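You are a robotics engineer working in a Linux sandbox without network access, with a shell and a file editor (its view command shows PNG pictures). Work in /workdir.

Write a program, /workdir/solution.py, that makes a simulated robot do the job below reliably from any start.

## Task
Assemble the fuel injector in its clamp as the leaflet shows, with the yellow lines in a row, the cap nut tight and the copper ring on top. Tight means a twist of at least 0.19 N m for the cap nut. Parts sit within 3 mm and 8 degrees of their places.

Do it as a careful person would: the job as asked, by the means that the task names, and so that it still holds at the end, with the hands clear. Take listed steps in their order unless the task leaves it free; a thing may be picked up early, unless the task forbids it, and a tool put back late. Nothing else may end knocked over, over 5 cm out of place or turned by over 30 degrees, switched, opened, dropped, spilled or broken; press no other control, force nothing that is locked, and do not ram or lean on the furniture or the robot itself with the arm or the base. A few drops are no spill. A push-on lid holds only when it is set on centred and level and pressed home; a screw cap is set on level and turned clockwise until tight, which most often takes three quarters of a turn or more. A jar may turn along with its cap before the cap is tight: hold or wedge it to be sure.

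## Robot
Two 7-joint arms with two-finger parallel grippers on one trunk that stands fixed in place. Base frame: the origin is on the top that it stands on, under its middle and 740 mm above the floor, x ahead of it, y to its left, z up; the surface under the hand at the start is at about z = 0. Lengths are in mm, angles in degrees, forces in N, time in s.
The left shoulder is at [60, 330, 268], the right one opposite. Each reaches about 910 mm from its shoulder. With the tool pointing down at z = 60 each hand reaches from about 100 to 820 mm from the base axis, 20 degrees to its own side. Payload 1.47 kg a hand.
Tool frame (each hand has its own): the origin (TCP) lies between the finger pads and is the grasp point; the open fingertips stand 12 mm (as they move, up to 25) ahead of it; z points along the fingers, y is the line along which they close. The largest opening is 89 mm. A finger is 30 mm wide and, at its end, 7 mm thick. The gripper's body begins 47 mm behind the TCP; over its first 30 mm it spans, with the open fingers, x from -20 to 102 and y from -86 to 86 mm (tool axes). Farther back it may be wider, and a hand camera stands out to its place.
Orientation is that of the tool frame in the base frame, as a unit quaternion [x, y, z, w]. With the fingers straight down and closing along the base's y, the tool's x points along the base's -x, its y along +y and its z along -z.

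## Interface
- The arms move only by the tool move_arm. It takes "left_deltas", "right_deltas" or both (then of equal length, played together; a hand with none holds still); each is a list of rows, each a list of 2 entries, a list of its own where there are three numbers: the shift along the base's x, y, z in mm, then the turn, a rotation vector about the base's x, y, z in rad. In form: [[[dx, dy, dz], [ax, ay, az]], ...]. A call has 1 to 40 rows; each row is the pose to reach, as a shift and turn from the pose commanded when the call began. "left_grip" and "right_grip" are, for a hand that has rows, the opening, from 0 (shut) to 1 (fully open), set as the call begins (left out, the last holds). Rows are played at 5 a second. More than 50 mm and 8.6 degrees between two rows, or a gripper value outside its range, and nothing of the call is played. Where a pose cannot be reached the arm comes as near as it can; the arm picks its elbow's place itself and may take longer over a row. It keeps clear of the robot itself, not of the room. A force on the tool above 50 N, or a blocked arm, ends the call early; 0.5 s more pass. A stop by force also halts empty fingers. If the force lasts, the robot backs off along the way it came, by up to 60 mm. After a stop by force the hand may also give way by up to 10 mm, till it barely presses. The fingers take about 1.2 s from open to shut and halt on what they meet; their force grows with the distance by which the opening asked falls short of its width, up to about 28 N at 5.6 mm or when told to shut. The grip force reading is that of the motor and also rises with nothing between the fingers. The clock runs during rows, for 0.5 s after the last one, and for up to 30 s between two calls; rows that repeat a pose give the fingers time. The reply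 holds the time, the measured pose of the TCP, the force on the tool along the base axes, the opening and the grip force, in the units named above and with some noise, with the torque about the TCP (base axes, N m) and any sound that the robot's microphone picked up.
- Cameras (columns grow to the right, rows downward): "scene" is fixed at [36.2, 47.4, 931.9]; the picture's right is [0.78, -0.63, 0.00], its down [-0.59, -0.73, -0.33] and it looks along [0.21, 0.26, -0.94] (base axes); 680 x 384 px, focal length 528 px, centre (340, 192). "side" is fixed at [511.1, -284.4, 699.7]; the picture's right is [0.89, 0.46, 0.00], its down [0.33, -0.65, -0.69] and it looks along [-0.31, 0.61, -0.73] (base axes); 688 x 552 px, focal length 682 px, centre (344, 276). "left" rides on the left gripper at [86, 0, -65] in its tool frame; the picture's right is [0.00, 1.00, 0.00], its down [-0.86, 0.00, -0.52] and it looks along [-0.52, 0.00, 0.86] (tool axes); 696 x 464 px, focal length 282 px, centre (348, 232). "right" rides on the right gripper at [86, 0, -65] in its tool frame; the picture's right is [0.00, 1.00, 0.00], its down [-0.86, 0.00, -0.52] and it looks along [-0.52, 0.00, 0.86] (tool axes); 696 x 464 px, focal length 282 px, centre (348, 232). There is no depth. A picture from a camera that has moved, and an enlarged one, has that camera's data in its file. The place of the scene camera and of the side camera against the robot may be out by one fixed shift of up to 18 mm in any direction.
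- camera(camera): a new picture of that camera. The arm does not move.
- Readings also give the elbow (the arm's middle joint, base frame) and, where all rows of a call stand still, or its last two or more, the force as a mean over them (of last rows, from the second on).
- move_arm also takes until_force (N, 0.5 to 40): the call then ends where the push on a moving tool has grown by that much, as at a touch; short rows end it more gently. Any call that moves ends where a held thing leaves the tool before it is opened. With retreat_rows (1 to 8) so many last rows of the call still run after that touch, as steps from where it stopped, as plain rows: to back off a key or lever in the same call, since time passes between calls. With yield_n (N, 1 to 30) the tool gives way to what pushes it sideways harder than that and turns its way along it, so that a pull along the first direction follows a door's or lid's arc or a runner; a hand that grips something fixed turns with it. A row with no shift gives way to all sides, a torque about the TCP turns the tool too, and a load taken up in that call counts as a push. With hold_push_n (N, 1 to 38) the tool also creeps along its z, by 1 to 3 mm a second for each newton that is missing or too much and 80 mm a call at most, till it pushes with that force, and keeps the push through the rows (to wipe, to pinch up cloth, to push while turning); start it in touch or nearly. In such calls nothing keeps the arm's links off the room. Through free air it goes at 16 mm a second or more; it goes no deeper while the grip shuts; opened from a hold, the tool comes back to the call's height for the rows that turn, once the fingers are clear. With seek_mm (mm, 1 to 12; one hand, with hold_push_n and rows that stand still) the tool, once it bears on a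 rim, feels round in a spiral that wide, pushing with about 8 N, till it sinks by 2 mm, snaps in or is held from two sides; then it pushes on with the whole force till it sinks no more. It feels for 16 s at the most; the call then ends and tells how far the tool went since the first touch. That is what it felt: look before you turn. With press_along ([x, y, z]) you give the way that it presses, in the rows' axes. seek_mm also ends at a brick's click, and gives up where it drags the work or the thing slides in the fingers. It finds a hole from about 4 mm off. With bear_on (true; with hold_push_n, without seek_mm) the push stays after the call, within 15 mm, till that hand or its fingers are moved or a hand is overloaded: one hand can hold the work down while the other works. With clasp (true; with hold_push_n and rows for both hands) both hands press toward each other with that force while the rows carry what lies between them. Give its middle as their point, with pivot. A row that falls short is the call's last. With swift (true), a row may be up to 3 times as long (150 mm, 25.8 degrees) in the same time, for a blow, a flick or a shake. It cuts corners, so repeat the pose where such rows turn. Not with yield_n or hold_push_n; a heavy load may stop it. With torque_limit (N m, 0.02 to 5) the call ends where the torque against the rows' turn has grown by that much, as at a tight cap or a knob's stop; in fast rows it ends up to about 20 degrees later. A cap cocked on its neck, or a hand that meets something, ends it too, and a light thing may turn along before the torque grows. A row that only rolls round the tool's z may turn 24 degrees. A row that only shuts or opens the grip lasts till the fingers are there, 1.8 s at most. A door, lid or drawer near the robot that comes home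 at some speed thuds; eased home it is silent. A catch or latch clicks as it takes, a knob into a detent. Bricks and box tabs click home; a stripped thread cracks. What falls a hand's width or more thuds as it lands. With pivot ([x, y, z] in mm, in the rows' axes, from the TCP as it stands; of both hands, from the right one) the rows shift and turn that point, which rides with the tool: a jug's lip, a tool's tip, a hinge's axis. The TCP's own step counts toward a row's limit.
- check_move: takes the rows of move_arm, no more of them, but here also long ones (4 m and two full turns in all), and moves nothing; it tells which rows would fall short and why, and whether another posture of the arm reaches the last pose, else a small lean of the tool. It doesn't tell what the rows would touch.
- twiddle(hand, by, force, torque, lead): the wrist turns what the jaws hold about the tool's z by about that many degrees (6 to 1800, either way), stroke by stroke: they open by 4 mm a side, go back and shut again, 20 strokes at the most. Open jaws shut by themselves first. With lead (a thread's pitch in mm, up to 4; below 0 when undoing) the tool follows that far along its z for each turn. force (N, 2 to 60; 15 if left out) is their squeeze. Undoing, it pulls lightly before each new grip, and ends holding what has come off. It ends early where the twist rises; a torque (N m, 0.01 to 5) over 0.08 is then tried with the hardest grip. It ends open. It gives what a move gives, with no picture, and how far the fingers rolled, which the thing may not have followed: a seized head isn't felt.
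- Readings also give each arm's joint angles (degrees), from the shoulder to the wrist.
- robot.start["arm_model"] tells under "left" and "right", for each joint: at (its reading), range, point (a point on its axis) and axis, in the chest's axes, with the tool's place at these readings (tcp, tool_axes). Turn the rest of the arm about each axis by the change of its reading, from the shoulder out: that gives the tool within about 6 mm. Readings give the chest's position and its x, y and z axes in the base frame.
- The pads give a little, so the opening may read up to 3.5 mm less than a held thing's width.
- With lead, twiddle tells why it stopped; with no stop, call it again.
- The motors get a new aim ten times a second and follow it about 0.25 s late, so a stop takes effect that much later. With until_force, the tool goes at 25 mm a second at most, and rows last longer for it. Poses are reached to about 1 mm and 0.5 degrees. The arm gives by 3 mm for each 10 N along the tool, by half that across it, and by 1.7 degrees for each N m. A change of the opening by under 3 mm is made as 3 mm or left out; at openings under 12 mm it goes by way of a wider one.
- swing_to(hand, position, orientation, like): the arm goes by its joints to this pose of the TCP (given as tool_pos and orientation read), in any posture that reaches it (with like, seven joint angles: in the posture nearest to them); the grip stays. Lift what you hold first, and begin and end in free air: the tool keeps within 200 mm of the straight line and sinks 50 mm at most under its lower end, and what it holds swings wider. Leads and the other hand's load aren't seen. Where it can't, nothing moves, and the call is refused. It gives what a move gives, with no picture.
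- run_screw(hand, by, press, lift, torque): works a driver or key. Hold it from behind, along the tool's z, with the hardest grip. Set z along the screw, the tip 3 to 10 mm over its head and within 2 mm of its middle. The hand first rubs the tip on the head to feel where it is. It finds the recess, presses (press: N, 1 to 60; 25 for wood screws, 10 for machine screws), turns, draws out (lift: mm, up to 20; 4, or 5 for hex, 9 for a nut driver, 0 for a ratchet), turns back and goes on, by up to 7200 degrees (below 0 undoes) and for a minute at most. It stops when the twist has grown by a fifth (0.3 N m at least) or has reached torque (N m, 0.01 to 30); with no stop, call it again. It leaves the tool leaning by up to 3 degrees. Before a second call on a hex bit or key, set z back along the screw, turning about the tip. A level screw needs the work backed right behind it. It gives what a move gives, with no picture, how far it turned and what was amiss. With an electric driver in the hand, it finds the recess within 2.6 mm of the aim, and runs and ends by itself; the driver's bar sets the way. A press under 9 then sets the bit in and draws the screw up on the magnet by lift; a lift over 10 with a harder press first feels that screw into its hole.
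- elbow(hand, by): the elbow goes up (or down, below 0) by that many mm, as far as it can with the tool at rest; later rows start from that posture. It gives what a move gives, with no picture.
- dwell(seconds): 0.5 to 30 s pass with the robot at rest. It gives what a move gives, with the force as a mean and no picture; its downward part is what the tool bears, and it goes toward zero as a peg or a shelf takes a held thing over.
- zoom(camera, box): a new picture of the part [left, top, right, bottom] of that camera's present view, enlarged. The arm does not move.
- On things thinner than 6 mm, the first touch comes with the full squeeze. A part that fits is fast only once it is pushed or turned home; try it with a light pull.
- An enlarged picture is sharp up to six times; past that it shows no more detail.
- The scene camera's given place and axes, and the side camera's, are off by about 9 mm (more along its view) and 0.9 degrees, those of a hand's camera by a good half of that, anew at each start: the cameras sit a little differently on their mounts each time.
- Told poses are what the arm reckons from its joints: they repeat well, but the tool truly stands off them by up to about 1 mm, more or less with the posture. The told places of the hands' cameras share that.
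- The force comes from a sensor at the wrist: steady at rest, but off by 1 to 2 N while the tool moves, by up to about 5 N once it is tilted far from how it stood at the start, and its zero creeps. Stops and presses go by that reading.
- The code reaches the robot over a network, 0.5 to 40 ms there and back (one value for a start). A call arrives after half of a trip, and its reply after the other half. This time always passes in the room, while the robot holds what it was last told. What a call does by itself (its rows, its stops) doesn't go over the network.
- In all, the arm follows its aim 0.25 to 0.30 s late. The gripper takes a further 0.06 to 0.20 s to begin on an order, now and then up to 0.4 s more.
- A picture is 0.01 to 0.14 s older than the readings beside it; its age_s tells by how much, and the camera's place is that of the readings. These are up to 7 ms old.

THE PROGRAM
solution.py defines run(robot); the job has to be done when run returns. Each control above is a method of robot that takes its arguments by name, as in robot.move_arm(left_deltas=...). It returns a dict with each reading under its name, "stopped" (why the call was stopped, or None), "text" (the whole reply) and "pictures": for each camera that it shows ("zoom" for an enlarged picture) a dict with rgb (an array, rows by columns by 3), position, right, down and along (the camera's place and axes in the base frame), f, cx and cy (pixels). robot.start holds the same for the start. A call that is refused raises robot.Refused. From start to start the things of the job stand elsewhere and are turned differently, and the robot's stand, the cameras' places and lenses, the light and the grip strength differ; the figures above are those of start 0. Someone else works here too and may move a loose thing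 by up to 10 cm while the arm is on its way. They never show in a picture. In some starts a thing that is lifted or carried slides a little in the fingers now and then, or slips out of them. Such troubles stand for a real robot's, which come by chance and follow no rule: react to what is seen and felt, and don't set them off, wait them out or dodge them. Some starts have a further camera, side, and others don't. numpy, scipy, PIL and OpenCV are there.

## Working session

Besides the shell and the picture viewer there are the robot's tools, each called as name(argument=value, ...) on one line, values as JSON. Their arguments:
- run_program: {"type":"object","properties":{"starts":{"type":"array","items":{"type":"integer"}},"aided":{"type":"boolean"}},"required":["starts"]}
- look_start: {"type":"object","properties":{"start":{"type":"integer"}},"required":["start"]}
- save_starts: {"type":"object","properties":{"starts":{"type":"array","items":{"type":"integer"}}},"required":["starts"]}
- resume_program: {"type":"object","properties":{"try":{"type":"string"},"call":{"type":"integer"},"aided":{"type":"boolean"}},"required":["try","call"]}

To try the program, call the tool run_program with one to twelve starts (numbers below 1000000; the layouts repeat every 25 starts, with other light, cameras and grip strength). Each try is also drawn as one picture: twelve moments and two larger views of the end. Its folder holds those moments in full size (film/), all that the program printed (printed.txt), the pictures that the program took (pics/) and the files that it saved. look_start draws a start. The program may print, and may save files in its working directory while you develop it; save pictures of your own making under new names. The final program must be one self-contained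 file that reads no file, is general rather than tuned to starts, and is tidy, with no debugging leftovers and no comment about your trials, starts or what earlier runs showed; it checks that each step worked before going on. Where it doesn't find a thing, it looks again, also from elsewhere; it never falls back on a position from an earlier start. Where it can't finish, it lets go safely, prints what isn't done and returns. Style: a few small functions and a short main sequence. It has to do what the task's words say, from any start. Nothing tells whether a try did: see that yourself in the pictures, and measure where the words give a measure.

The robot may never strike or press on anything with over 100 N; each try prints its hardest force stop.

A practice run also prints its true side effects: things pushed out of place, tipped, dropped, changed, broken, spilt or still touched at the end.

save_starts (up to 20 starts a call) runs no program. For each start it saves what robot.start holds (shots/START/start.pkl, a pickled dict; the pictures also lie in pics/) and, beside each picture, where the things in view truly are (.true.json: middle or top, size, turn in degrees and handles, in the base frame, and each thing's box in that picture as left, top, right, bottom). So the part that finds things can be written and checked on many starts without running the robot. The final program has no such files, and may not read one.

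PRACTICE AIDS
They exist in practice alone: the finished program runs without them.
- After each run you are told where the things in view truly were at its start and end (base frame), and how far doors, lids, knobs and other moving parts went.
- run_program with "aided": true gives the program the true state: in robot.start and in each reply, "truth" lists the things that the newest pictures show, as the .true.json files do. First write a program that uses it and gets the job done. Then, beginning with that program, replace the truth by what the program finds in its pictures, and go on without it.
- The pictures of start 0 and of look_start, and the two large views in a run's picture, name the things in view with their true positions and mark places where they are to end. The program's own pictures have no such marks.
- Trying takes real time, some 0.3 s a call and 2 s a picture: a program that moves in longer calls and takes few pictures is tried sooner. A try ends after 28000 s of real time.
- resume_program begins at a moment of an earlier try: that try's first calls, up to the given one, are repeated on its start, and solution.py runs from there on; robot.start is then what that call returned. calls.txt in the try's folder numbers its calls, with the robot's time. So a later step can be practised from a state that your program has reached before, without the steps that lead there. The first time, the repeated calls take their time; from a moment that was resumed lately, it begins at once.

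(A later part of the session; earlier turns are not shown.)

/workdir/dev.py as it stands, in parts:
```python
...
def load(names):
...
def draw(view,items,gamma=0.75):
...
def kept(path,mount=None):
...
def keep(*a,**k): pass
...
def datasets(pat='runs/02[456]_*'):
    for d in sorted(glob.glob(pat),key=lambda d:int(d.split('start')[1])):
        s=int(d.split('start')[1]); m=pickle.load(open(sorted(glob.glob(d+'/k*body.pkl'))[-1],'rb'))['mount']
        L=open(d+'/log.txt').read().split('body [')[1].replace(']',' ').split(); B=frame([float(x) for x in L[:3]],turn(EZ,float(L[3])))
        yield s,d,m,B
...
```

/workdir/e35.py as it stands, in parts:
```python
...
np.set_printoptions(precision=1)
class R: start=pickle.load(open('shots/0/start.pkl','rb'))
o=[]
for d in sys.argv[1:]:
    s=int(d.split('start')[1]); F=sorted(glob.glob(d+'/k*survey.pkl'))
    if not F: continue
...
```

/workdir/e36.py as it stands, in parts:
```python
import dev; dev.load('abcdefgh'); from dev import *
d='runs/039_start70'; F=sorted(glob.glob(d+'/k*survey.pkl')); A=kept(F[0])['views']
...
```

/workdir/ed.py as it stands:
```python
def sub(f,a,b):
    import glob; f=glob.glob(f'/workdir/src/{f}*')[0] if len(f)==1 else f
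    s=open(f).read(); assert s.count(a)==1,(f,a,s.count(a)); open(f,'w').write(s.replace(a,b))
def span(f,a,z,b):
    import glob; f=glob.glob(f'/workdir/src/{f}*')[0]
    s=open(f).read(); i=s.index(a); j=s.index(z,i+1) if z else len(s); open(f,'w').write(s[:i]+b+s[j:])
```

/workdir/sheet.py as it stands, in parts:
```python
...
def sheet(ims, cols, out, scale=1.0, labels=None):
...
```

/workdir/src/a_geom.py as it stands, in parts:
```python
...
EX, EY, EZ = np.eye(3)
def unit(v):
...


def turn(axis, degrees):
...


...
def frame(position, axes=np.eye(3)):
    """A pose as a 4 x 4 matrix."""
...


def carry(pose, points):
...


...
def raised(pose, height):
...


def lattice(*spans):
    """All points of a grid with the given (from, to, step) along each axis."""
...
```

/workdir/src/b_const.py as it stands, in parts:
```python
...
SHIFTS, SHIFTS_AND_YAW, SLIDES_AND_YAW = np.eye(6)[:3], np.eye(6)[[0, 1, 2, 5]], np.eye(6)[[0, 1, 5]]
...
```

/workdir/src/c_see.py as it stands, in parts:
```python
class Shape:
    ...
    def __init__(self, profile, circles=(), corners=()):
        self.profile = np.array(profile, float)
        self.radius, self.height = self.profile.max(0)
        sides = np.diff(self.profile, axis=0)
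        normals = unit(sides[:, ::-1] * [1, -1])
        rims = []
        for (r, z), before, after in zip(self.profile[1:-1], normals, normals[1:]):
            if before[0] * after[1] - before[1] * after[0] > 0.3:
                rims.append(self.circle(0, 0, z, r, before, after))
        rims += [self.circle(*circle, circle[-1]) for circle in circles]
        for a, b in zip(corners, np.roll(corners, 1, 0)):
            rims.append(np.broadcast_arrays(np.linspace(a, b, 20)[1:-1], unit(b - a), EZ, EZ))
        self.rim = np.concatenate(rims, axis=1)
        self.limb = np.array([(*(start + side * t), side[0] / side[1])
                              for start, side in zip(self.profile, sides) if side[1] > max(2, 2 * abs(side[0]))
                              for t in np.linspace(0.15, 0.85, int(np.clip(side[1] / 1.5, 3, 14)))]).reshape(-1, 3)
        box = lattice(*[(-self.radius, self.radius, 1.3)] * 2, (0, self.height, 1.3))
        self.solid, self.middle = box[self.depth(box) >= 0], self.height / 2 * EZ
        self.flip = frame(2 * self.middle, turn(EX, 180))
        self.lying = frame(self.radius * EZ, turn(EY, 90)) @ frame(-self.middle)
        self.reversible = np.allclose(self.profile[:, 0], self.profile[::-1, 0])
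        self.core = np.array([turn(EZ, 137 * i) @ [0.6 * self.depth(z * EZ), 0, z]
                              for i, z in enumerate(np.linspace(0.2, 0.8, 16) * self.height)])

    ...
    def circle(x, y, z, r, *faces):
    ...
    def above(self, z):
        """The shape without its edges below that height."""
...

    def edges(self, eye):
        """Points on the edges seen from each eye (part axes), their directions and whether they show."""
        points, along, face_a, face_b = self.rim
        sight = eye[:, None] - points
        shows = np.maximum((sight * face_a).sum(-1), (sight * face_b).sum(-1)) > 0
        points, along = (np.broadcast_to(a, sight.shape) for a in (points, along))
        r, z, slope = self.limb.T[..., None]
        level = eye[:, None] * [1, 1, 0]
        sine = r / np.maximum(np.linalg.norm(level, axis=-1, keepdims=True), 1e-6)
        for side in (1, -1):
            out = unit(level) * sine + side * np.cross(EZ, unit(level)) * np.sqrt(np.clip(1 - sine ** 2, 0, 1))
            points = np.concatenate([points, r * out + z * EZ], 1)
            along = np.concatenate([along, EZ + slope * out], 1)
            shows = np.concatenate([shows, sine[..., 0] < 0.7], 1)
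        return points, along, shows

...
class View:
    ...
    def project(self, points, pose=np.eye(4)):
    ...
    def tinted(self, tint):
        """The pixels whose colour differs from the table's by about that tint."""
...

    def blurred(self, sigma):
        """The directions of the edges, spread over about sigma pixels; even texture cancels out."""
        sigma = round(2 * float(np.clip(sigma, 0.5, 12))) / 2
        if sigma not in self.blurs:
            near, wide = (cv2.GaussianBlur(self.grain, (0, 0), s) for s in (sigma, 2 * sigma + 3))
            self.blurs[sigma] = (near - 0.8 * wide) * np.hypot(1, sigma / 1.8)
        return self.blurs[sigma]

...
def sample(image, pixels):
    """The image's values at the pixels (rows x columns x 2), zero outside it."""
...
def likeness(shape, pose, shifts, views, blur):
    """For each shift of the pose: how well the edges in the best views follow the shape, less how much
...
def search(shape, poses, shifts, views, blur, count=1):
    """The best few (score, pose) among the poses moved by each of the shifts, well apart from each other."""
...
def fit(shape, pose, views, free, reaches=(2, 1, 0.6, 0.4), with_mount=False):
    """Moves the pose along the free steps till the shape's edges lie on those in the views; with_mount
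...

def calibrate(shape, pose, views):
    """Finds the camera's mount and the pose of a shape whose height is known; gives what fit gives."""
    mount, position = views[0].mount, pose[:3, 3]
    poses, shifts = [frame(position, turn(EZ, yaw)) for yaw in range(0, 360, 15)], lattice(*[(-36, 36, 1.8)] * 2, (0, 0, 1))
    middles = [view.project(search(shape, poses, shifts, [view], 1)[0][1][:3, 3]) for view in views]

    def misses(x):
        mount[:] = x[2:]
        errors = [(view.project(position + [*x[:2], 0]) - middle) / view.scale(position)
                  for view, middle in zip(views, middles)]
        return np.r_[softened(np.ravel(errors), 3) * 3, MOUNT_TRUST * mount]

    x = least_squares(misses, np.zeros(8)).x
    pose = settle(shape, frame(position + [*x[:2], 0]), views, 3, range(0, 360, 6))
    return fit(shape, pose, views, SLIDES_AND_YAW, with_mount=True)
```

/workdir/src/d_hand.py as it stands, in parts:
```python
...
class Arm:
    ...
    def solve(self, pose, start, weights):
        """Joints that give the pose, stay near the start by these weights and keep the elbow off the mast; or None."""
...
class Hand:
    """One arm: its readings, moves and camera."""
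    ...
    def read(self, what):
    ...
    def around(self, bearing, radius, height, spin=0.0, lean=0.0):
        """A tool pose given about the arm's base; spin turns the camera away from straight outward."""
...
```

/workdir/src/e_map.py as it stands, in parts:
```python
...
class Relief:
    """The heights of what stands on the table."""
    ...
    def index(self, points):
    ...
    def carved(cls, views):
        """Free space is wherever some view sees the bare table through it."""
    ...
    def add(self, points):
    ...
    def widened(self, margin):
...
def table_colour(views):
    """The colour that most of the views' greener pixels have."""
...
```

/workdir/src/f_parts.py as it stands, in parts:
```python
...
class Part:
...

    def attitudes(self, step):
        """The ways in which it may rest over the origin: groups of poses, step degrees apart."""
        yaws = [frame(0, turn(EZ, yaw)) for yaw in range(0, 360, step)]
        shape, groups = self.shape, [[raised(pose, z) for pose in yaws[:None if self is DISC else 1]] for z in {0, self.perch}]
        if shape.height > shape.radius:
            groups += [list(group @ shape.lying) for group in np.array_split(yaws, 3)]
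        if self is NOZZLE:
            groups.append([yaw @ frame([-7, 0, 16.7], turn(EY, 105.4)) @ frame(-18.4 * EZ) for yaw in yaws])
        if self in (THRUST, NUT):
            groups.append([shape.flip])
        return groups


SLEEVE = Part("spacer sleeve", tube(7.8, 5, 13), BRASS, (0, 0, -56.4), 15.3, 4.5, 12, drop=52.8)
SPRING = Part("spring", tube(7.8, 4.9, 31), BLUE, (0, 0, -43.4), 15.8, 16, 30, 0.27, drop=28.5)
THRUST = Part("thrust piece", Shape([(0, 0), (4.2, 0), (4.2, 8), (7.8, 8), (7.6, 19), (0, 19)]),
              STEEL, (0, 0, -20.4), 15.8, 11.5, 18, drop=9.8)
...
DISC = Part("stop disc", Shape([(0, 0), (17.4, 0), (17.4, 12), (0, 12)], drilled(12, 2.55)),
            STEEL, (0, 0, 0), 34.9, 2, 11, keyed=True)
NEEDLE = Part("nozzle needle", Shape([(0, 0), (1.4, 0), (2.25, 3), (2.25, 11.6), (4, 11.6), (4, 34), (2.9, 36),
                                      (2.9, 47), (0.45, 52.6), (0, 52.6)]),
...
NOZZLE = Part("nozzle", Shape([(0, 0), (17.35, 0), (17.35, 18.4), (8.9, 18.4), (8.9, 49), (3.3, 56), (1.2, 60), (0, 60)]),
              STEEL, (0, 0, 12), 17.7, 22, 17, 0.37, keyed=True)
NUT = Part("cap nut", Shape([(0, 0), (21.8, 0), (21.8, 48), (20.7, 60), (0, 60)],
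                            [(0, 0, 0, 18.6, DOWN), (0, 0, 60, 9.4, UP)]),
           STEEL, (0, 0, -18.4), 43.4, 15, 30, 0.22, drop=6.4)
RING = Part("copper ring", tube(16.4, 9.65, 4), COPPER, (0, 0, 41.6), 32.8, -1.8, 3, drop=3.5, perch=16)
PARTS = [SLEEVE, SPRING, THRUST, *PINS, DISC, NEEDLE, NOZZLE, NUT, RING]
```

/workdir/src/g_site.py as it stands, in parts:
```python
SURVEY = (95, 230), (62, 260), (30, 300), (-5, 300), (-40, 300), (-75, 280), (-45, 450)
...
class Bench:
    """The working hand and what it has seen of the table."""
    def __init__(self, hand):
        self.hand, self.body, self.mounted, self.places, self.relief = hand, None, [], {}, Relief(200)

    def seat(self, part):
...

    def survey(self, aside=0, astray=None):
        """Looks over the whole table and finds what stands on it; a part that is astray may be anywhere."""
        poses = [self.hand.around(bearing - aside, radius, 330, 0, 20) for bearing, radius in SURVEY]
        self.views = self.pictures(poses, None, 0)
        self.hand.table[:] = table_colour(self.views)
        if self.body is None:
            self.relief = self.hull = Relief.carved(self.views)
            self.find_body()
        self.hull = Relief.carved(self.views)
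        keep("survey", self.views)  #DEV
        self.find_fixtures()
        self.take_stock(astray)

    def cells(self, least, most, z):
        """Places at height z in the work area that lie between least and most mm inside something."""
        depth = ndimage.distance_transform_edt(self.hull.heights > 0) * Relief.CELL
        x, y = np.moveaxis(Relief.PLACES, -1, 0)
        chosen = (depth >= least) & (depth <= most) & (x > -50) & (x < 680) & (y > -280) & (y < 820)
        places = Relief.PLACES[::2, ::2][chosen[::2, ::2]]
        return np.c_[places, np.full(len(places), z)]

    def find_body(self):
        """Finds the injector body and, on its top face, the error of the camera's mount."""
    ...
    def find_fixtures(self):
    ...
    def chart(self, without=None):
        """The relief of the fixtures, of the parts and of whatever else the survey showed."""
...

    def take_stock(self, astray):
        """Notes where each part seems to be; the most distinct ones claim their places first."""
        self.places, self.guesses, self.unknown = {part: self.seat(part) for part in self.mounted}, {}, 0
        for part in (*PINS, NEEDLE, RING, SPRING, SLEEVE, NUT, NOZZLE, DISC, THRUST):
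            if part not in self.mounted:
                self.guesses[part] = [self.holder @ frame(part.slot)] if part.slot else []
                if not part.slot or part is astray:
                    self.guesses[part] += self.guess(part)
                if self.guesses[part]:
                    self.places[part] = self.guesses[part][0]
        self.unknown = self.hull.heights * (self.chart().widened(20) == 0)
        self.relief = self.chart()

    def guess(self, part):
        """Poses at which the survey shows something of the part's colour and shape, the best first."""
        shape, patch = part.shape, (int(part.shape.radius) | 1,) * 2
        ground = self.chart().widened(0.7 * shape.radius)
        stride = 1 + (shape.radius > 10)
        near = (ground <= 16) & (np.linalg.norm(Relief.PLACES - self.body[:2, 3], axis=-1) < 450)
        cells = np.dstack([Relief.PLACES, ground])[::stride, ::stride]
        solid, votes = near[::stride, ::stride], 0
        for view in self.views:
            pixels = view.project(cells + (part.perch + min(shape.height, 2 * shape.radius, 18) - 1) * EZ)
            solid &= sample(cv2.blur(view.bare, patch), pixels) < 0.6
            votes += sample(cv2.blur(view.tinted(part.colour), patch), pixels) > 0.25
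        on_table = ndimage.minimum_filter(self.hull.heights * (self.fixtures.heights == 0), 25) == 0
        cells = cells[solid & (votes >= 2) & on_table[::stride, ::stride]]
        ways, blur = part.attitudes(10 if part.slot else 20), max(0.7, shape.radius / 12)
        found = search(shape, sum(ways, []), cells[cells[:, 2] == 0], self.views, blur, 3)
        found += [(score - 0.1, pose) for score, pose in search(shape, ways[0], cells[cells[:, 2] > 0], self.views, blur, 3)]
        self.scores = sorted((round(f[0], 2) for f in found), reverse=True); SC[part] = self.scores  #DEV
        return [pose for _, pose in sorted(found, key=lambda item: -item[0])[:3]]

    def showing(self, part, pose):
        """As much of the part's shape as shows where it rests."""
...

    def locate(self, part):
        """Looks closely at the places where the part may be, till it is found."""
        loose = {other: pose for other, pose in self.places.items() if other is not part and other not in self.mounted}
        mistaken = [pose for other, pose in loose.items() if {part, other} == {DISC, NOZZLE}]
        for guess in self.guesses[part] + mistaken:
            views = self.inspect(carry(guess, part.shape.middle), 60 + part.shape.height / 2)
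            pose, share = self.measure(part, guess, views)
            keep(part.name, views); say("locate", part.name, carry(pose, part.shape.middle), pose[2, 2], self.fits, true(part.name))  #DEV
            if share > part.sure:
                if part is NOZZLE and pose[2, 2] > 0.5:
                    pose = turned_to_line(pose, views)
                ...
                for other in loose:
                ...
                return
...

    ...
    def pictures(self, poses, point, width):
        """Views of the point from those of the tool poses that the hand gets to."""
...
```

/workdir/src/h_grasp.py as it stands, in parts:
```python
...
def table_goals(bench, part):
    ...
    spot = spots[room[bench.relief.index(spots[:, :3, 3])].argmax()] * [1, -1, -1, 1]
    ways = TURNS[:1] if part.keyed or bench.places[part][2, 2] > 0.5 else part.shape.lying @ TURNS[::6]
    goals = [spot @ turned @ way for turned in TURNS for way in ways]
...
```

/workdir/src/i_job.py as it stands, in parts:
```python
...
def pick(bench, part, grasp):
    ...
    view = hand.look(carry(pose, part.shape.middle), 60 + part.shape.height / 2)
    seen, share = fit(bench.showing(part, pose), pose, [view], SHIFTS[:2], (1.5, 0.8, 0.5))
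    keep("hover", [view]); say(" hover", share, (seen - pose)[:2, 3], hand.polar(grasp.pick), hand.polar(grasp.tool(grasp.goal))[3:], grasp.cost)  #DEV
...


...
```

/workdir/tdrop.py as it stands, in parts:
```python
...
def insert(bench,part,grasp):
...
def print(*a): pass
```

View /workdir/v/a.png

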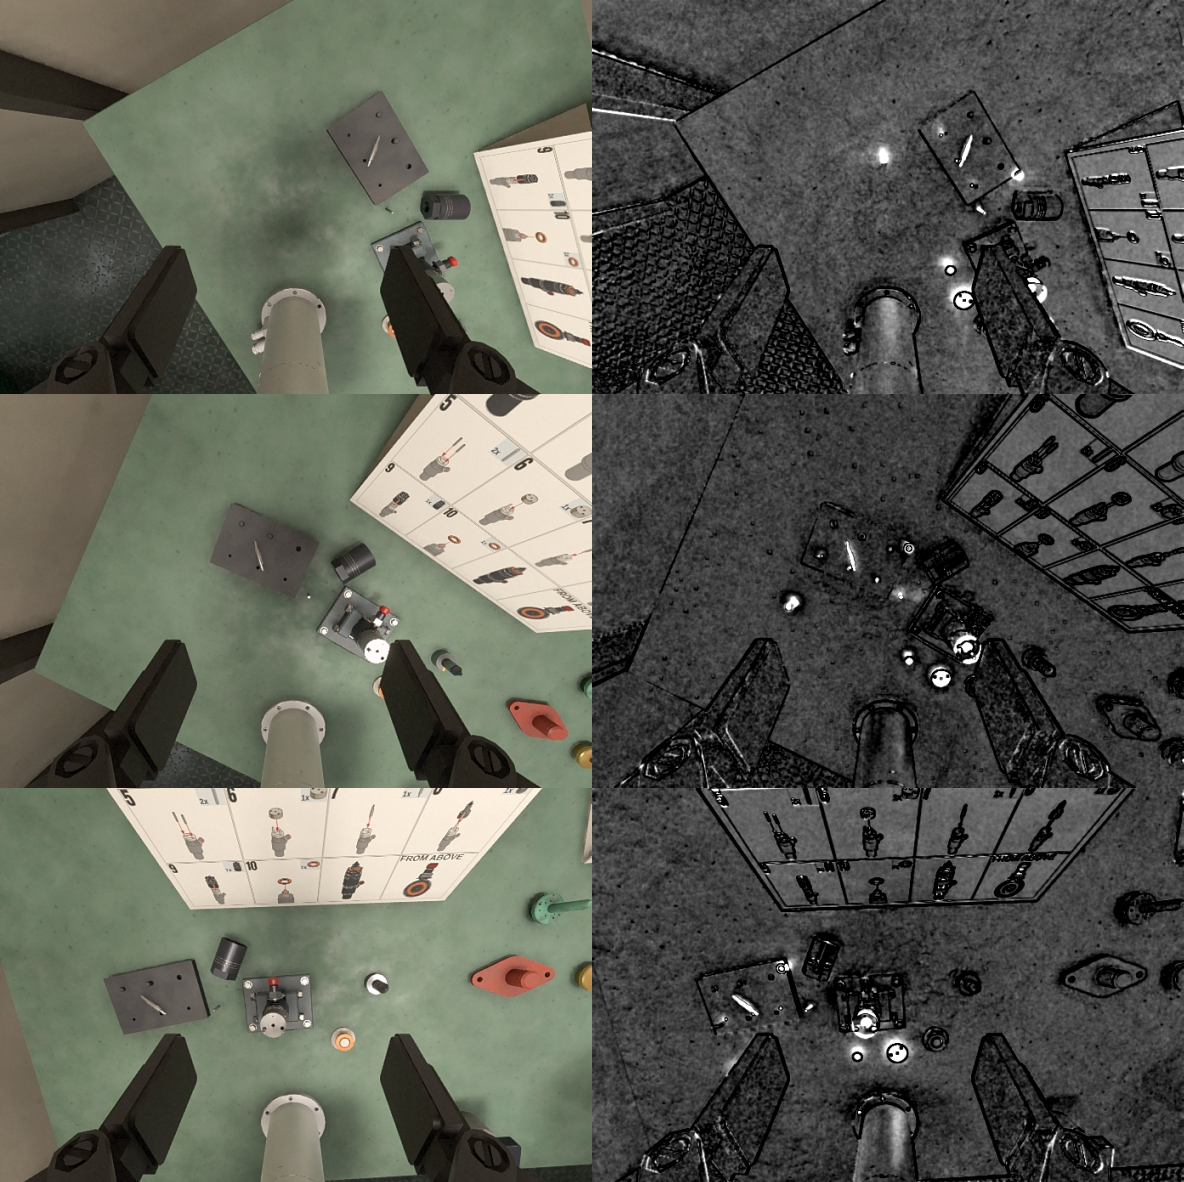

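```bash
cd /workdir && cat > /tmp/p5.py <<'E'
import sys; sys.path.insert(0,'/workdir')
from ed import *
sub('c','''    def blurred(self''','''    def changes(self, earlier):
        """The pixels that differ from those of an earlier view from the same place."""
        tone, near = self.tone * np.median(earlier.tone / self.tone), np.ones((3, 3))
        apart = np.maximum(tone - cv2.dilate(earlier.tone, near), cv2.erode(earlier.tone, near) - tone)
        return cv2.dilate(np.float32(apart.max(-1) > 0.5), near)

    def blurred(self''')
span('g','    def survey(','    def cells(','''    def survey(self, aside=0, astray=None):
        """Looks over the whole table and finds what stands on it; a part that is astray may be anywhere."""
        poses = [self.hand.around(bearing - aside, radius, 330, 0, 20) for bearing, radius in SURVEY]
        self.views = self.pictures(poses, None, 0)
        self.hand.table[:] = table_colour(self.views)
        if self.body is None:
            self.relief = self.hull = Relief.carved(self.views)
            self.find_body()
        self.hull = Relief.carved(self.views)
        keep("survey", self.views, part=astray and PARTS.index(astray))  #DEV
        self.find_fixtures()
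        self.take_stock(astray)
        self.first_views = self.first_views or self.views

''')
sub('g','''        self.hand, self.body, self.mounted, self.places, self.relief = hand, None, [], {}, Relief(200)
''','''        self.hand, self.body, self.relief = hand, None, Relief(200)
        self.mounted, self.places, self.first_views = [], {}, []
''')
sub('g','''                if not part.slot or part is astray:
                    self.guesses[part] += self.guess(part)
''','''                if part is astray:
                    self.guesses[part] += self.guess(part, [(view, view.changes(first)) for view, first in
                                                            product(self.views, self.first_views)
                                                            if np.allclose(view.told, first.told, atol=2)])
                if not part.slot or part is astray:
                    self.guesses[part] += self.guess(part, [(view, view.tinted(part.colour)) for view in self.views])
''')
span('g','    def guess(','    def locate(','''    def guess(self, part, signs):
        """Poses at which the survey shows the part's shape within the (view, pixels) signs of it, the best first."""
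        shape, patch = part.shape, (int(part.shape.radius) | 1,) * 2
        stride = 1 + (shape.radius > 10)
        cells = np.dstack([Relief.PLACES, self.chart().widened(0.7 * shape.radius)])
        on_table = ndimage.minimum_filter(self.hull.heights * (self.fixtures.heights == 0), 25) == 0
        near = (np.linalg.norm(Relief.PLACES - self.body[:2, 3], axis=-1) < 450) & (cells[..., 0] > -40)
        cells = cells[::stride, ::stride][(on_table & near & (cells[..., 2] <= 18))[::stride, ::stride]]
        tops = cells + (part.perch + min(shape.height, 2 * shape.radius, 18) - 1) * EZ

        def seen(view, mask):
            return ndimage.map_coordinates(cv2.blur(mask, patch).T, view.project(tops).T, order=1)

        solid = np.all([seen(view, view.bare) < 0.6 for view in self.views], axis=0)
        cells = cells[solid & (sum(seen(*sign) > 0.25 for sign in signs) >= 2)]
        ways, blur = part.attitudes(10 if part.slot else 20), max(0.7, shape.radius / 12)
        found = search(shape, sum(ways, []), cells[cells[:, 2] == 0], self.views, blur, 3)
        on_top = search(shape, sum(ways, []) if part.slot else ways[0], cells[cells[:, 2] > 0], self.views, blur, 3)
        found += [(score - 0.1, pose) for score, pose in on_top]
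        self.scores = sorted((round(f[0], 2) for f in found), reverse=True); SC[part] = self.scores  #DEV
        return [pose for _, pose in sorted(found, key=lambda item: -item[0])[:3]]

    def measure(self, part, guess, views):
        """The part's pose near the guess, whichever way it rests, and the share of its edges that the views show."""
        shape, middle = part.showing(guess), carry(guess, part.shape.middle)
        if shape is part.shape:
            ways, span, level = part.attitudes(10), 8, self.fixtures.heights[self.fixtures.index(middle[None])][0]
        else:
            ways, span, level = [[np.eye(4)]], 5, part.slot[2]
        shifts = lattice(*[(-span, span, span / 8)] * 2, (0, 0, 1)) + [*middle[:2], level]
        fits = []
        for poses in ways:
            rough = search(shape, poses, shifts, views, 0.6)[0][1]
            pose, share = fit(shape, rough, views, SHIFTS_AND_YAW if poses[1:] else SHIFTS, (1.2, 0.7, 0.4, 0.4))
            sunk = rough[2, 3] - pose[2, 3]
            fits.append((share + likeness(shape, pose, np.zeros((1, 3)), views, 0.6)[0], raised(pose, sunk), share))
        self.fits = [round(f[2], 2) for f in fits]; self.best = max(f[0] for f in fits)  #DEV
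        return max(fits, key=lambda item: item[0])[1:]

''')
sub('f','''    def attitudes(''','''    def showing(self, pose):
        """As much of its shape as shows where it rests."""
        return self.shape.above(13) if self.slot and pose[2, 2] > 0.99 and 2 < pose[2, 3] < 7 else self.shape

    def attitudes(''')
sub('i','bench.showing(part, pose)','part.showing(pose)')
sub('c','def calibrate(','''def fit_any_way(shape, middle, views):
    """What fit gives for a shape that rests at any tilt with its middle near that point."""
    ways = [frame(0, turn(EZ, yaw) @ turn(EY, tilt)) @ frame(-shape.middle)
            for tilt in range(0, 91 if shape.reversible else 181, 15)
            for yaw in np.arange(0, 360, 15 / (np.sin(np.radians(tilt)) + 0.01))]
    shifts = lattice(*[(-12, 12, 2.4)] * 2, (2, 22 + shape.height / 3, 3)) + middle * [1, 1, 0]
    pose = search(shape, ways, shifts, views, 1.4)[0][1] @ frame(shape.middle)
    ways = [pose @ frame(0, turn(tilt, 1)) @ frame(-shape.middle) for tilt in lattice(*[(-12, 12, 4)] * 2, (0, 0, 1))]
    pose = search(shape, ways, lattice(*[(-3, 3, 1)] * 3), views, 0.6)[0][1]
    return fit(shape, pose, views, np.eye(6), (1.2, 0.7, 0.4, 0.4))


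def calibrate(''')
E
python /tmp/p5.py; cat > e37.py <<'E'
import dev; dev.load('abcdefgh'); from dev import *
np.set_printoptions(precision=1)
class R: start=pickle.load(open('shots/0/start.pkl','rb'))
for d in sys.argv[1:]:
    L=[l for l in open(d+'/log.txt').read().split('\n') if l.startswith('body [')][-1][6:].replace(']',' ').split(); B=frame([float(x) for x in L[:3]],turn(EZ,float(L[3])))
    F=sorted(glob.glob(d+'/k*.pkl')); first=None; last=None; o=[]; seen=set()
    for f in F:
        if 'grip' in f: last=pickle.load(open(f,'rb'))['part']
        if 'survey' not in f: continue
        if first is None: first=kept(f)['views']; continue
        if last is None or last in seen: continue
        seen.add(last); k=kept(f); part=PARTS[last]; t0=time.time()
        b=Bench(Hand(R,'left')); b.views=k['views']; b.first_views=first; b.hull=Relief.carved(b.views); b.body=B; b.find_fixtures(); b.mounted=PARTS[:last]; b.take_stock(part)
        T=np.array([t['centre'] for t in k['truth'][part.name]])
        o.append('%s z%d t%d %s'%(part.name[-6:],T[:,2].min(),max(t['tilt'] for t in k['truth'][part.name]),[int(np.linalg.norm((T-carry(g,part.shape.middle))[:,:2],axis=1).min()) for g in b.guesses[part]]))
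    print(d,'t%d'%(time.time()-t0),' | '.join(o).replace(',',''))
E
./par e37.py runs/039*
```

```text
runs/039_start63 t15 sleeve z23 t0 [0 323 323 2 252] | spring z8 t90 [1 164 244 1 17 14] | piece z8 t90 [518 504 404 518 504 678] | p disc z6 t180 [0 350 386 0 262 269] | needle z20 t90 [100 1 342 509 1 545 528] | nozzle z30 t0 [1 17 280 1 407 401] | ap nut z224 t85 [185 168 202 185 418 168] | r ring z2 t0 [5 62 82 5]
runs/039_start70 t12 sleeve z8 t90 [2 164 94 2 262] | spring z16 t0 [1 254 240 1] | piece z8 t90 [5 252 252 5 252 252] | el pin z15 t0 [48 235 286 248 119 235 171] | el pin z2 t90 [66 1 235 121 1 235 119] | p disc z6 t0 [2 296 14 2 294 323] | needle z20 t90 [47 389 350 291 389 589 397] | nozzle z14 t106 [1 30 17 1 317 19] | ap nut z22 t90 [3 504 511 3 14 438] | r ring z2 t0 [2 88 257 2 16]
runs/039_start52 t60 sleeve z7 t180 [0 634 412 0 358] | spring z16 t0 [121 358 558 121 135 112] | piece z7 t62 [4 451 132 245 304 199] | el pin z19 t5 [18 1 434 52 1 425 52]
runs/039_start67 t13 sleeve z23 t0 [1 497 198 1 211] | spring z32 t0 [2 495 571 2 16] | piece z8 t90 [554 2 355 2 326 355] | el pin z19 t0 [49 1 225 184 1 228 105] | el pin z2 t90 [94 3 1 336 3 1 68] | p disc z6 t0 [1 15 101 1 515 528] | needle z10 t111 [48 212 1 638 623 212 1] | nozzle z13 t105 [2 7 21 2 316 348] | ap nut z22 t90 [2 14 16 2 14 16] | r ring z2 t180 [3 58 43 3 16]
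```

```bash
cd /workdir && cat > e36.py <<'E'
import dev; dev.load('abcdefgh'); from dev import *
ims=[]
for d,nm,I in (('runs/039_start70','nozzle needle',(1,2,3)),('runs/039_start63','thrust piece',(4,5,6))):
  F=sorted(glob.glob(d+'/k*survey.pkl')); A=kept(F[0])['views']
  n=[f for f in F if (lambda t:t['tilt']>80)(pickle.load(open(f,'rb'))['truth'][nm][0])][0]; k=kept(n); B=k['views']
  for i in I:
    a,b=A[i],B[i]; im=draw(b,[]); im[b.changes(a)>0]=(255,0,255); u=b.project(np.array(k['truth'][nm][0]['centre'],float)); cv2.circle(im,(int(u[0]),int(u[1])),22,(0,0,255),1); ims.append(im)
sheet(ims,3,'v/a.png',0.7,['']*6)
E
python e36.py
```

```text
(no output)
```

View /workdir/v/a.png

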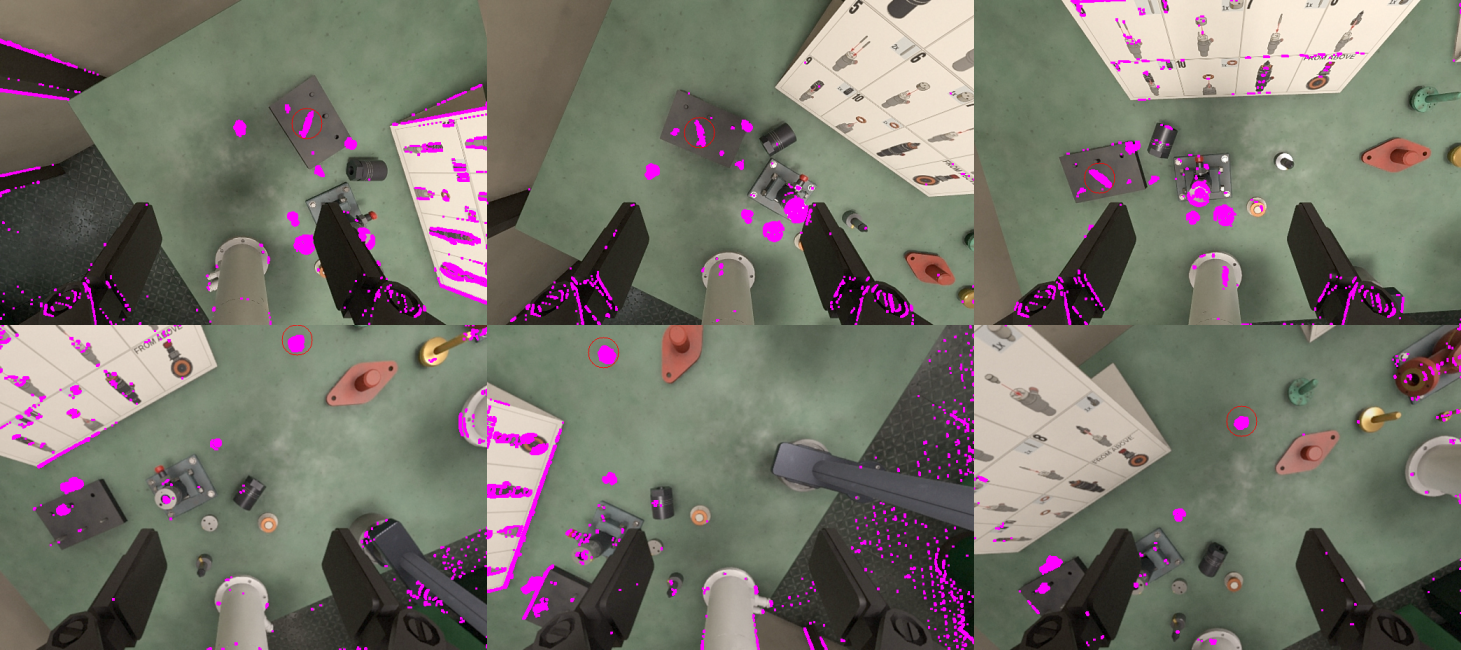

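```bash
cd /workdir && cat > /tmp/p6.py <<'E'
import sys; sys.path.insert(0,'/workdir')
from ed import *
span('c','    def changes(','    def blurred(','''    def news(self, earlier):
        """The pixels that show something which an earlier view from the same place does not."""
        now, then, near = self.tone * np.median(earlier.tone / self.tone), earlier.tone, np.ones((3, 3))
        contrast, before = (cv2.morphologyEx(tone, cv2.MORPH_GRADIENT, near).max(-1) for tone in (now, then))
        changed = np.abs(now - then).max(-1) > 0.45 + 0.8 * cv2.dilate(before, near)
        return np.float32(changed & (cv2.GaussianBlur(contrast - before, (0, 0), 5) > 0))

''')
sub('g','''                if part is astray:
                    self.guesses[part] += self.guess(part, [(view, view.changes(first)) for view, first in
                                                            product(self.views, self.first_views)
                                                            if np.allclose(view.told, first.told, atol=2)])
                if not part.slot or part is astray:
                    self.guesses[part] += self.guess(part, [(view, view.tinted(part.colour)) for view in self.views])
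''','''                if part is astray:
                    self.guesses[part] += self.newcomers(part)
                if not part.slot or part is astray:
                    self.guesses[part] += self.guess(part)
''')
span('g','    def guess(','    def measure(','''    def newcomers(self, part):
        """Poses of the part where something has turned up since the first survey, the clearest first."""
        cells = np.dstack([Relief.PLACES, self.fixtures.heights + min(part.shape.radius, part.shape.height)])
        signs = [cv2.GaussianBlur(sample(view.news(first), view.project(cells)), (0, 0), 1.5 + part.shape.height / 12)
                 for view, first in product(self.views, self.first_views) if np.allclose(view.told, first.told, atol=2)]
        if len(signs) < 3:
            return []
        score = np.sort(signs, axis=0)[-3:-1].mean(0) * (self.fixtures.heights < 40) * (cells[..., 0] > -40)
        peaks = (score == ndimage.maximum_filter(score, 25)) & (score > 0.02)
        self.scores = np.sort(score[peaks])[::-1][:3].round(2)  #DEV
        return [frame(cell - part.shape.middle) for cell in cells[peaks][np.argsort(-score[peaks])[:3]]]

    def guess(self, part):
        """Poses at which the survey shows something of the part's colour and shape, the best first."""
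        shape, patch = part.shape, (int(part.shape.radius) | 1,) * 2
        ground = self.chart().widened(0.7 * shape.radius)
        stride = 1 + (shape.radius > 10)
        near = (ground <= 16) & (np.linalg.norm(Relief.PLACES - self.body[:2, 3], axis=-1) < 450)
        cells = np.dstack([Relief.PLACES, ground])[::stride, ::stride]
        solid, votes = near[::stride, ::stride] & (cells[..., 0] > -40), 0
        for view in self.views:
            pixels = view.project(cells + (part.perch + min(shape.height, 2 * shape.radius, 18) - 1) * EZ)
            solid &= sample(cv2.blur(view.bare, patch), pixels) < 0.6
            votes += sample(cv2.blur(view.tinted(part.colour), patch), pixels) > 0.25
        on_table = ndimage.minimum_filter(self.hull.heights * (self.fixtures.heights == 0), 25) == 0
        cells = cells[solid & (votes >= 2) & on_table[::stride, ::stride]]
        ways, blur = part.attitudes(10 if part.slot else 20), max(0.7, shape.radius / 12)
        found = search(shape, sum(ways, []), cells[cells[:, 2] == 0], self.views, blur, 3)
        found += [(score - 0.1, pose) for score, pose in search(shape, ways[0], cells[cells[:, 2] > 0], self.views, blur, 3)]
        return [pose for _, pose in sorted(found, key=lambda item: -item[0])[:3]]

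''')
E
python /tmp/p6.py; sed -i 's/b.mounted=PARTS\[:last\]; b.take_stock(part)/b.guesses={part:b.newcomers(part)}/; s/for g in b.guesses\[part\]\]))/for g in b.guesses[part]])+str([int(100*x) for x in b.scores]))/' e37.py; ./par e37.py runs/039* runs/037_start5[79]
```

```text
runs/039_start63 t16 sleeve z23 t0 [0 323][94 2] | spring z8 t90 [5 227 187][85 6 5] | piece z8 t90 [5 536 427][90 12 9] | p disc z6 t180 [0 416][100 96] | needle z20 t90 [511 1 192][52 38 4] | nozzle z30 t0 [9 418 199][77 42 27] | ap nut z224 t85 [169 338 40][88 40 31] | r ring z2 t0 [65 63 62][100 100 100]
runs/039_start70 t14 sleeve z8 t90 [2 535 642][96 5 2] | spring z16 t0 [2][75] | piece z8 t90 [4][74] | el pin z15 t0 [1][28] | el pin z2 t90 [1 3 189][37 32 4] | p disc z6 t0 [2 218 155][100 55 3] | needle z20 t90 [2 107 337][35 17 2] | nozzle z14 t106 [18 538 440][85 23 14] | ap nut z22 t90 [22 425 142][87 83 20] | r ring z2 t0 [221 9 305][100 98 87]
Traceback most recent call last:
 File "/workdir/e37.py", line 15, in <module>
 o.append'%s z%d t%d %s'%part.name[-6:],T[:,2].min,maxt['tilt'] for t in k['truth'][part.name],[intnp.linalg.normT-carryg,part.shape.middle[:,:2],axis=1.min for g in b.guesses[part]]+str[int100*x for x in b.scores]
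 ^^^^^^^^
AttributeError: 'Bench' object has no attribute 'scores'
runs/039_start52 t17 sleeve z7 t180 [4][95] | spring z16 t0 [120 132][83 4] | piece z7 t62 [1][87] | el pin z19 t5 [151 2 79][77 25 3]
runs/039_start67 t15 sleeve z23 t0 [3][90] | spring z32 t0 [5 481 543][79 10 8] | piece z8 t90 [1 423][80 2] | el pin z19 t0 [1][11] | el pin z2 t90 [1 3 93][37 21 3] | p disc z6 t0 [3 118 186][100 30 3] | needle z10 t111 [1 172 585][45 18 8] | nozzle z13 t105 [16 204 216][89 15 14] | ap nut z22 t90 [20 284 200][99 83 15] | r ring z2 t180 [305 307 308][100 100 100]
Traceback most recent call last:
 File "/workdir/e37.py", line 15, in <module>
 o.append'%s z%d t%d %s'%part.name[-6:],T[:,2].min,maxt['tilt'] for t in k['truth'][part.name],[intnp.linalg.normT-carryg,part.shape.middle[:,:2],axis=1.min for g in b.guesses[part]]+str[int100*x for x in b.scores]
 ^^^^^^^^
AttributeError: 'Bench' object has no attribute 'scores'
```

```bash
cd /workdir && cat > /tmp/p7.py <<'E'
import sys; sys.path.insert(0,'/workdir')
from ed import *
span('g','    def newcomers(','    def guess(','''    def newcomers(self, part):
        """Poses of the part where something has turned up since the first survey, the clearest first."""
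        shape, size = part.shape, max(part.shape.height, 2 * part.shape.radius)
        ground = np.dstack([Relief.PLACES, self.fixtures.heights])
        middles = ground + min(shape.radius, shape.height) * EZ
        signs = [cv2.GaussianBlur(sample(view.news(first), view.project(middles)), (0, 0), 1 + size / 8)
                 for view, first in product(self.views, self.first_views) if np.allclose(view.told, first.told, atol=2)]
        if len(signs) < 3:
            return []
        score = np.sort(signs, axis=0)[-3:-1].mean(0) * (ground[..., 2] < 40) * (ground[..., 0] > -40)
        peaks = (score == ndimage.maximum_filter(score, 25)) & (score > 0.04)
        self.scores = np.sort(score[peaks])[::-1][:3].round(2)  #DEV
        around = lattice(*[(-size / 3, size / 3, 2)] * 2, (0, 0, 1))
        return [search(shape, sum(part.attitudes(15), []), around + spot, self.views, 1.2)[0][1]
                for spot in ground[peaks][np.argsort(-score[peaks])[:3]]]

''')
E
python /tmp/p7.py; ./par e37.py runs/039* | sed 's/ z[0-9]* t[0-9]* //g' ; cat > e38.py <<'E'
import dev; dev.load('abcdefgh'); from dev import *
np.set_printoptions(precision=1)
class R: start=pickle.load(open('shots/0/start.pkl','rb'))
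N={p.name.replace(' ','-'):p for p in PARTS}
for d in sys.argv[1:]:
    pos={};neg={};done=set()
    for f in sorted(glob.glob(d+'/k*.pkl')):
        n=f.split('/')[-1][5:-4]
        if n not in N: continue
        k=kept(f); part=N[n]; V=k['views']
        if len(V)<2 or part.name not in k['truth']: continue
        A=sum(np.eye(3)-np.outer(u,u) for u in [unit(v.pose[:3,:3]@np.linalg.inv(v.lens)@[348,232,1]) for v in V]); c=np.linalg.solve(A,sum((np.eye(3)-np.outer(u,u))@v.pose[:3,3] for v in V for u in [unit(v.pose[:3,:3]@np.linalg.inv(v.lens)@[348,232,1])]))
        key=(n,*np.rint(c[:2]/15))
        if key in done: continue
        done.add(key); t=min(k['truth'][part.name],key=lambda t:np.linalg.norm(t['centre']-c))
        pose,share=fit_any_way(part.shape,c,V); lk=likeness(part.shape,pose,np.zeros((1,3)),V,0.6)[0]
        if np.linalg.norm((t['centre']-c)[:2])<14: pos.setdefault(n[-6:],[]).append('%d/%d e%.0f t%d:%d'%(100*share,100*lk,np.linalg.norm(carry(pose,part.shape.middle)-t['centre']),t['tilt'],np.degrees(np.arccos(pose[2,2]))))
        else: neg.setdefault(n[-6:],[]).append('%d/%d'%(100*share,100*lk))
    print(d,'\n +',str(pos).replace("'",''),'\n -',str(neg).replace("'",'').replace(',',''))
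E
time ./par e38.py runs/039* runs/037_start57
```

```text
runs/039_start63 t16 sleeve[0][89] | spring[2 236 187][76 5 4] | piece[4 517 421][86 11 8] | p disc[1 421][88 56] | needle[509 1][37 27] | nozzle[2 426 197][61 28 20] | ap nut[182 359 20][77 27 25] | r ring[60 110 0][95 94 88]
runs/039_start70 t11 sleeve[1 533][92 5] | spring[0][63] | piece[3][69] | el pin[2][22] | el pin[1 1][30 25] | p disc[0 232][85 20] | needle[3 108][25 11] | nozzle[1 561 464][71 16 9] | ap nut[1 439 163][74 68 16] | r ring[224 0 303][96 78 41]
runs/039_start52 t19 sleeve[1][90] | spring[122][73] | piece[3][83] | el pin[149 1][66 20]
runs/039_start67 t14 sleeve[1][84] | spring[0 491 551][69 7 6] | piece[2][76] | el pin[1][8] | el pin[3 1][30 16] | p disc[1 117][88 12] | needle[4 194 602][33 13 5] | nozzle[0 197 199][75 12 10] | ap nut[1 272 190][96 70 11] | r ring[307 49 0][97 95 84]
Still running in the background as job /tmp/bash_jobs.1000/e5d1984a127d (pid 7275).
```

```bash
tail -n +5 /tmp/bash_jobs.1000/e5d1984a127d/stdout
```

```text
runs/039_start63 
 + {sleeve: [84/83 e1 t0:1, 82/83 e1 t0:1], spring: [73/58 e1 t0:0, 39/34 e5 t90:74], -piece: [54/46 e7 t0:176, 29/29 e7 t90:173], p-disc: [60/41 e1 t0:0, 29/27 e9 t180:99], needle: [22/19 e16 t0:121], nozzle: [61/42 e1 t0:0, 36/25 e24 t0:161], ap-nut: [39/34 e1 t90:89, 32/36 e2 t90:82], r-ring: [92/81 e1 t0:0, 87/93 e1 t0:0]} 
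 - {-piece: [28/23 19/4] needle: [34/28 25/22 29/23 26/20 25/19 17/11 43/27 37/40] ap-nut: [50/40]}
runs/039_start70 
 + {sleeve: [86/79 e0 t0:1, 36/37 e8 t90:75], spring: [81/56 e1 t0:0, 76/57 e1 t0:0], -piece: [29/24 e11 t0:27, 26/33 e7 t90:69], el-pin: [30/30 e17 t0:0, 38/33 e3 t0:11, 42/33 e4 t90:73], p-disc: [55/37 e1 t0:0, 61/47 e1 t0:0], needle: [21/16 e13 t0:150], nozzle: [66/46 e0 t0:0, 23/16 e10 t106:103], ap-nut: [42/41 e1 t90:89, 48/38 e1 t90:90], r-ring: [93/87 e0 t0:1, 91/94 e1 t0:0]} 
 - {el-pin: [29/17 31/25 41/29 27/23 19/23 34/27 39/33 25/17] needle: [42/33 30/24 42/25 23/22 43/33 24/11 22/30]}
runs/039_start52 
 + {sleeve: [89/86 e1 t0:1, 89/84 e1 t180:1], spring: [78/68 e1 t0:0], -piece: [46/29 e2 t0:17, 28/20 e5 t62:14], el-pin: [26/32 e8 t0:15, 32/32 e15 t5:46]} 
 - {spring: [38/46] -piece: [22/21 28/10 9/1] el-pin: [14/12 29/29 22/15 29/24 21/12]}
runs/039_start67 
 + {sleeve: [84/83 e0 t0:1, 84/84 e1 t0:0], spring: [76/64 e1 t0:0, 70/66 e2 t0:0], -piece: [28/30 e11 t0:152, 33/34 e8 t90:150], el-pin: [23/30 e7 t0:17, 29/29 e19 t0:15, 33/24 e15 t0:17, 32/31 e5 t90:64], p-disc: [69/56 e1 t0:0, 57/42 e1 t0:0], needle: [26/21 e20 t0:143, 28/24 e11 t111:110], nozzle: [64/47 e1 t0:0, 72/29 e1 t105:105], ap-nut: [44/43 e1 t90:90, 23/21 e8 t90:102, 48/40 e1 t90:90], r-ring: [87/90 e0 t180:2, 89/95 e1 t180:0]} 
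 - {needle: [28/21 24/24]}
runs/037_start57 
 + {sleeve: [80/70 e1 t90:89], spring: [73/56 e1 t0:0], -piece: [67/40 e0 t0:0], el-pin: [20/30 e16 t0:5, 20/23 e9 t0:8], p-disc: [25/23 e11 t0:88], needle: [20/20 e15 t0:144], nozzle: [66/49 e1 t0:0], ap-nut: [57/38 e2 t90:90], r-ring: [85/78 e1 t0:0, 70/91 e0 t26:25]} 
 - {r-ring: [43/54 60/80]}
```

```bash
cd /workdir && cat > /tmp/p8.py <<'E'
import sys; sys.path.insert(0,'/workdir')
from ed import *
span('c','def fit_any_way(','def calibrate(','')
sub('c','''    def edges(self, eye):''','''    def grounded(self, pose, level=0.0):
        """The pose, raised or lowered till the shape's lowest point is on that level."""
        return raised(pose, level - carry(pose, self.rim[0])[:, 2].min())

    def tilted(self, tilt):
        """The pose in which it rests with its middle over the origin and its axis so far from upright."""
        return self.grounded(frame(0, turn(EY, tilt)) @ frame(-self.middle))

    def edges(self, eye):''')
sub('c','''        self.lying = frame(self.radius * EZ, turn(EY, 90)) @ frame(-self.middle)
''','')
sub('c','''        return raised(pose, level - carry(pose, self.rim[0])[:, 2].min())''','''        return raised(pose, level - pose[2, 3] - (self.profile @ [-np.hypot(*pose[2, :2]), pose[2, 2]]).min())''')
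sub('h','part.shape.lying @','part.shape.tilted(90) @')
span('f','    def attitudes(','SLEEVE =','''    def tilts(self):
        """The tilts at which it can rest on a level top."""
        return [0] + [105 if self is NOZZLE else 90] * (self not in (DISC, RING)) + [180] * (self in (THRUST, NUT))

    def attitudes(self, step, tilts=None):
        """The ways in which it may rest over the origin: groups of poses, step degrees apart."""
        yaws = [frame(0, turn(EZ, yaw)) for yaw in range(0, 360, step)]
        groups = [[frame(self.perch * EZ)]] * bool(self.perch and not tilts)
        for tilt in tilts or self.tilts():
            turns = np.array_split(yaws, 1 if tilts else 3) if tilt % 180 else [yaws[:None if self is DISC else 1]]
            groups += [list(group @ self.shape.tilted(tilt)) for group in turns]
        return groups


''')
sub('g','search(shape, ways[0], cells[cells[:, 2] > 0]','search(shape, ways[bool(part.perch)], cells[cells[:, 2] > 0]')
span('g','    def measure(','    def locate(','''    def measure(self, part, guess, views):
        """The part's pose near the guess, whichever way it rests, and the share of its edges that the views show."""
        shape, middle = part.showing(guess), carry(guess, part.shape.middle)
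        levels = self.fixtures.heights[self.fixtures.index(middle + lattice(*[(-16, 16, 8)] * 2, (0, 0, 1)))]
        trials = [(0, 8, levels[12], poses, SHIFTS_AND_YAW if poses[1:] else SHIFTS) for poses in part.attitudes(10)]
        if shape is not part.shape:
            trials = [(0, 5, part.slot[2], [np.eye(4)], SHIFTS)]
        elif part is self.astray:
            tilts = range(0, 91 if shape.reversible else 181, 10)
            trials += [(0.15, 8, level, poses, np.eye(6))
                       for level in set(levels[levels <= 16]) for poses in part.attitudes(10, tilts)]
        fits = []
        for doubt, span, level, poses, free in trials:
            shifts = lattice(*[(-span, span, span / 8)] * 2, (0, 0, 1)) + [*middle[:2], level]
            rough = search(shape, poses, shifts, views, 0.6)[0][1]
            pose, share = fit(shape, rough, views, free, (1.2, 0.7, 0.4, 0.4))
            score = share + likeness(shape, pose, np.zeros((1, 3)), views, 0.6)[0] - doubt
            fits.append((score, raised(pose, shape.bottom(rough) - shape.bottom(pose)), share - doubt / 2))
        self.fits = sorted((round(f[2], 2) for f in fits), reverse=True)[:3]; self.best = max(f[0] for f in fits)  #DEV
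        return max(fits, key=lambda item: item[0])[1:]

''')
span('c','    def grounded(','    def edges(','''    def bottom(self, pose):
        """The height of its lowest point at that pose."""
        return pose[2, 3] + (self.profile @ [-np.hypot(*pose[2, :2]), pose[2, 2]]).min()

    def tilted(self, tilt):
        """The pose in which it rests with its middle over the origin and its axis so far from upright."""
        pose = frame(0, turn(EY, tilt)) @ frame(-self.middle)
        return raised(pose, -self.bottom(pose))

''')
sub('g','''        self.take_stock(astray)
''','''        self.astray = astray
        self.take_stock()
''')
sub('g','def take_stock(self, astray):','def take_stock(self):')
sub('g','''                if part is astray:''','''                if part is self.astray:''')
sub('g','''or part is astray:''','''or part is self.astray:''')
E
python /tmp/p8.py; python - <<'E'
s=open('e38.py').read()
s=s.replace("    pos={};neg={};done=set()\n","""    pos={};neg={};done=set(); gr=set()
    L=[l for l in open(d+'/log.txt').read().split('\\n') if l.startswith('body [')][-1][6:].replace(']',' ').split(); B=frame([float(x) for x in L[:3]],turn(EZ,float(L[3])))
    b=Bench(Hand(R,'left')); b.views=kept(sorted(glob.glob(d+'/k*survey.pkl'))[0])['views']; b.hull=Relief.carved(b.views); b.body=B; b.find_fixtures()
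""").replace("        if n not in N: continue\n","        if n=='grip': gr.add(PARTS[pickle.load(open(f,'rb'))['part']].name)\n        if n not in N or N[n].name not in gr: continue\n")
s=s.replace("pose,share=fit_any_way(part.shape,c,V); lk=likeness(part.shape,pose,np.zeros((1,3)),V,0.6)[0]","b.astray=part; pose,share=b.measure(part,frame(c*[1,1,0]),V); lk=b.best")
open('e38.py','w').write(s)
E
time ./par e38.py runs/039* runs/037_start57
```

```text
runs/039_start63 
 + {sleeve: [80/164 e1 t0:0], spring: [41/67 e1 t90:89], -piece: [41/69 e0 t90:89], p-disc: [92/157 e0 t180:0], nozzle: [65/111 e1 t0:0], ap-nut: [52/91 e1 t90:89], r-ring: [85/179 e0 t0:0]} 
 - {-piece: [19/32 16/20] needle: [6/12 30/54 17/29 22/38 25/49 19/31 16/25 18/33 21/38] ap-nut: [43/82]}
runs/039_start70 
 + {sleeve: [72/129 e1 t90:89], spring: [75/131 e1 t0:0], -piece: [52/83 e1 t90:89], el-pin: [28/51 e13 t0:0, 45/73 e1 t90:89], p-disc: [84/145 e1 t0:0], nozzle: [58/97 e0 t106:105], ap-nut: [43/80 e0 t90:89], r-ring: [89/183 e1 t0:0]} 
 - {el-pin: [18/33 21/36 24/50 30/51 24/41 26/42 32/54 33/57 20/37] needle: [9/14 35/60 26/47 23/39 19/32 33/59 18/27 20/32]}
runs/039_start52 
 + {sleeve: [85/172 e1 t180:0], -piece: [43/73 e2 t62:62], el-pin: [61/94 e1 t5:4]} 
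 - {spring: [40/74] -piece: [15/33 23/30 16/12] el-pin: [26/50 22/35 18/30 22/40 37/55 22/42]}
runs/039_start67 
 + {sleeve: [88/172 e1 t0:0], spring: [71/138 e1 t0:0], -piece: [52/88 e0 t90:89], el-pin: [67/104 e1 t0:0, 29/52 e13 t0:0, 46/79 e1 t90:89], p-disc: [92/162 e1 t0:0], needle: [58/81 e1 t111:110], nozzle: [67/95 e1 t105:105], ap-nut: [45/91 e0 t90:89, 41/79 e1 t90:89], r-ring: [89/184 e1 t180:0]} 
 - {el-pin: [19/39] needle: [6/11 27/48 22/34]}
runs/037_start57 
 + {el-pin: [36/58 e13 t0:0], nozzle: [58/106 e1 t0:0], r-ring: [66/149 e0 t26:25]} 
 - {r-ring: [20/40 13/26]}
real	5m18.861s
user	9m29.428s
sys	0m2.090s
```

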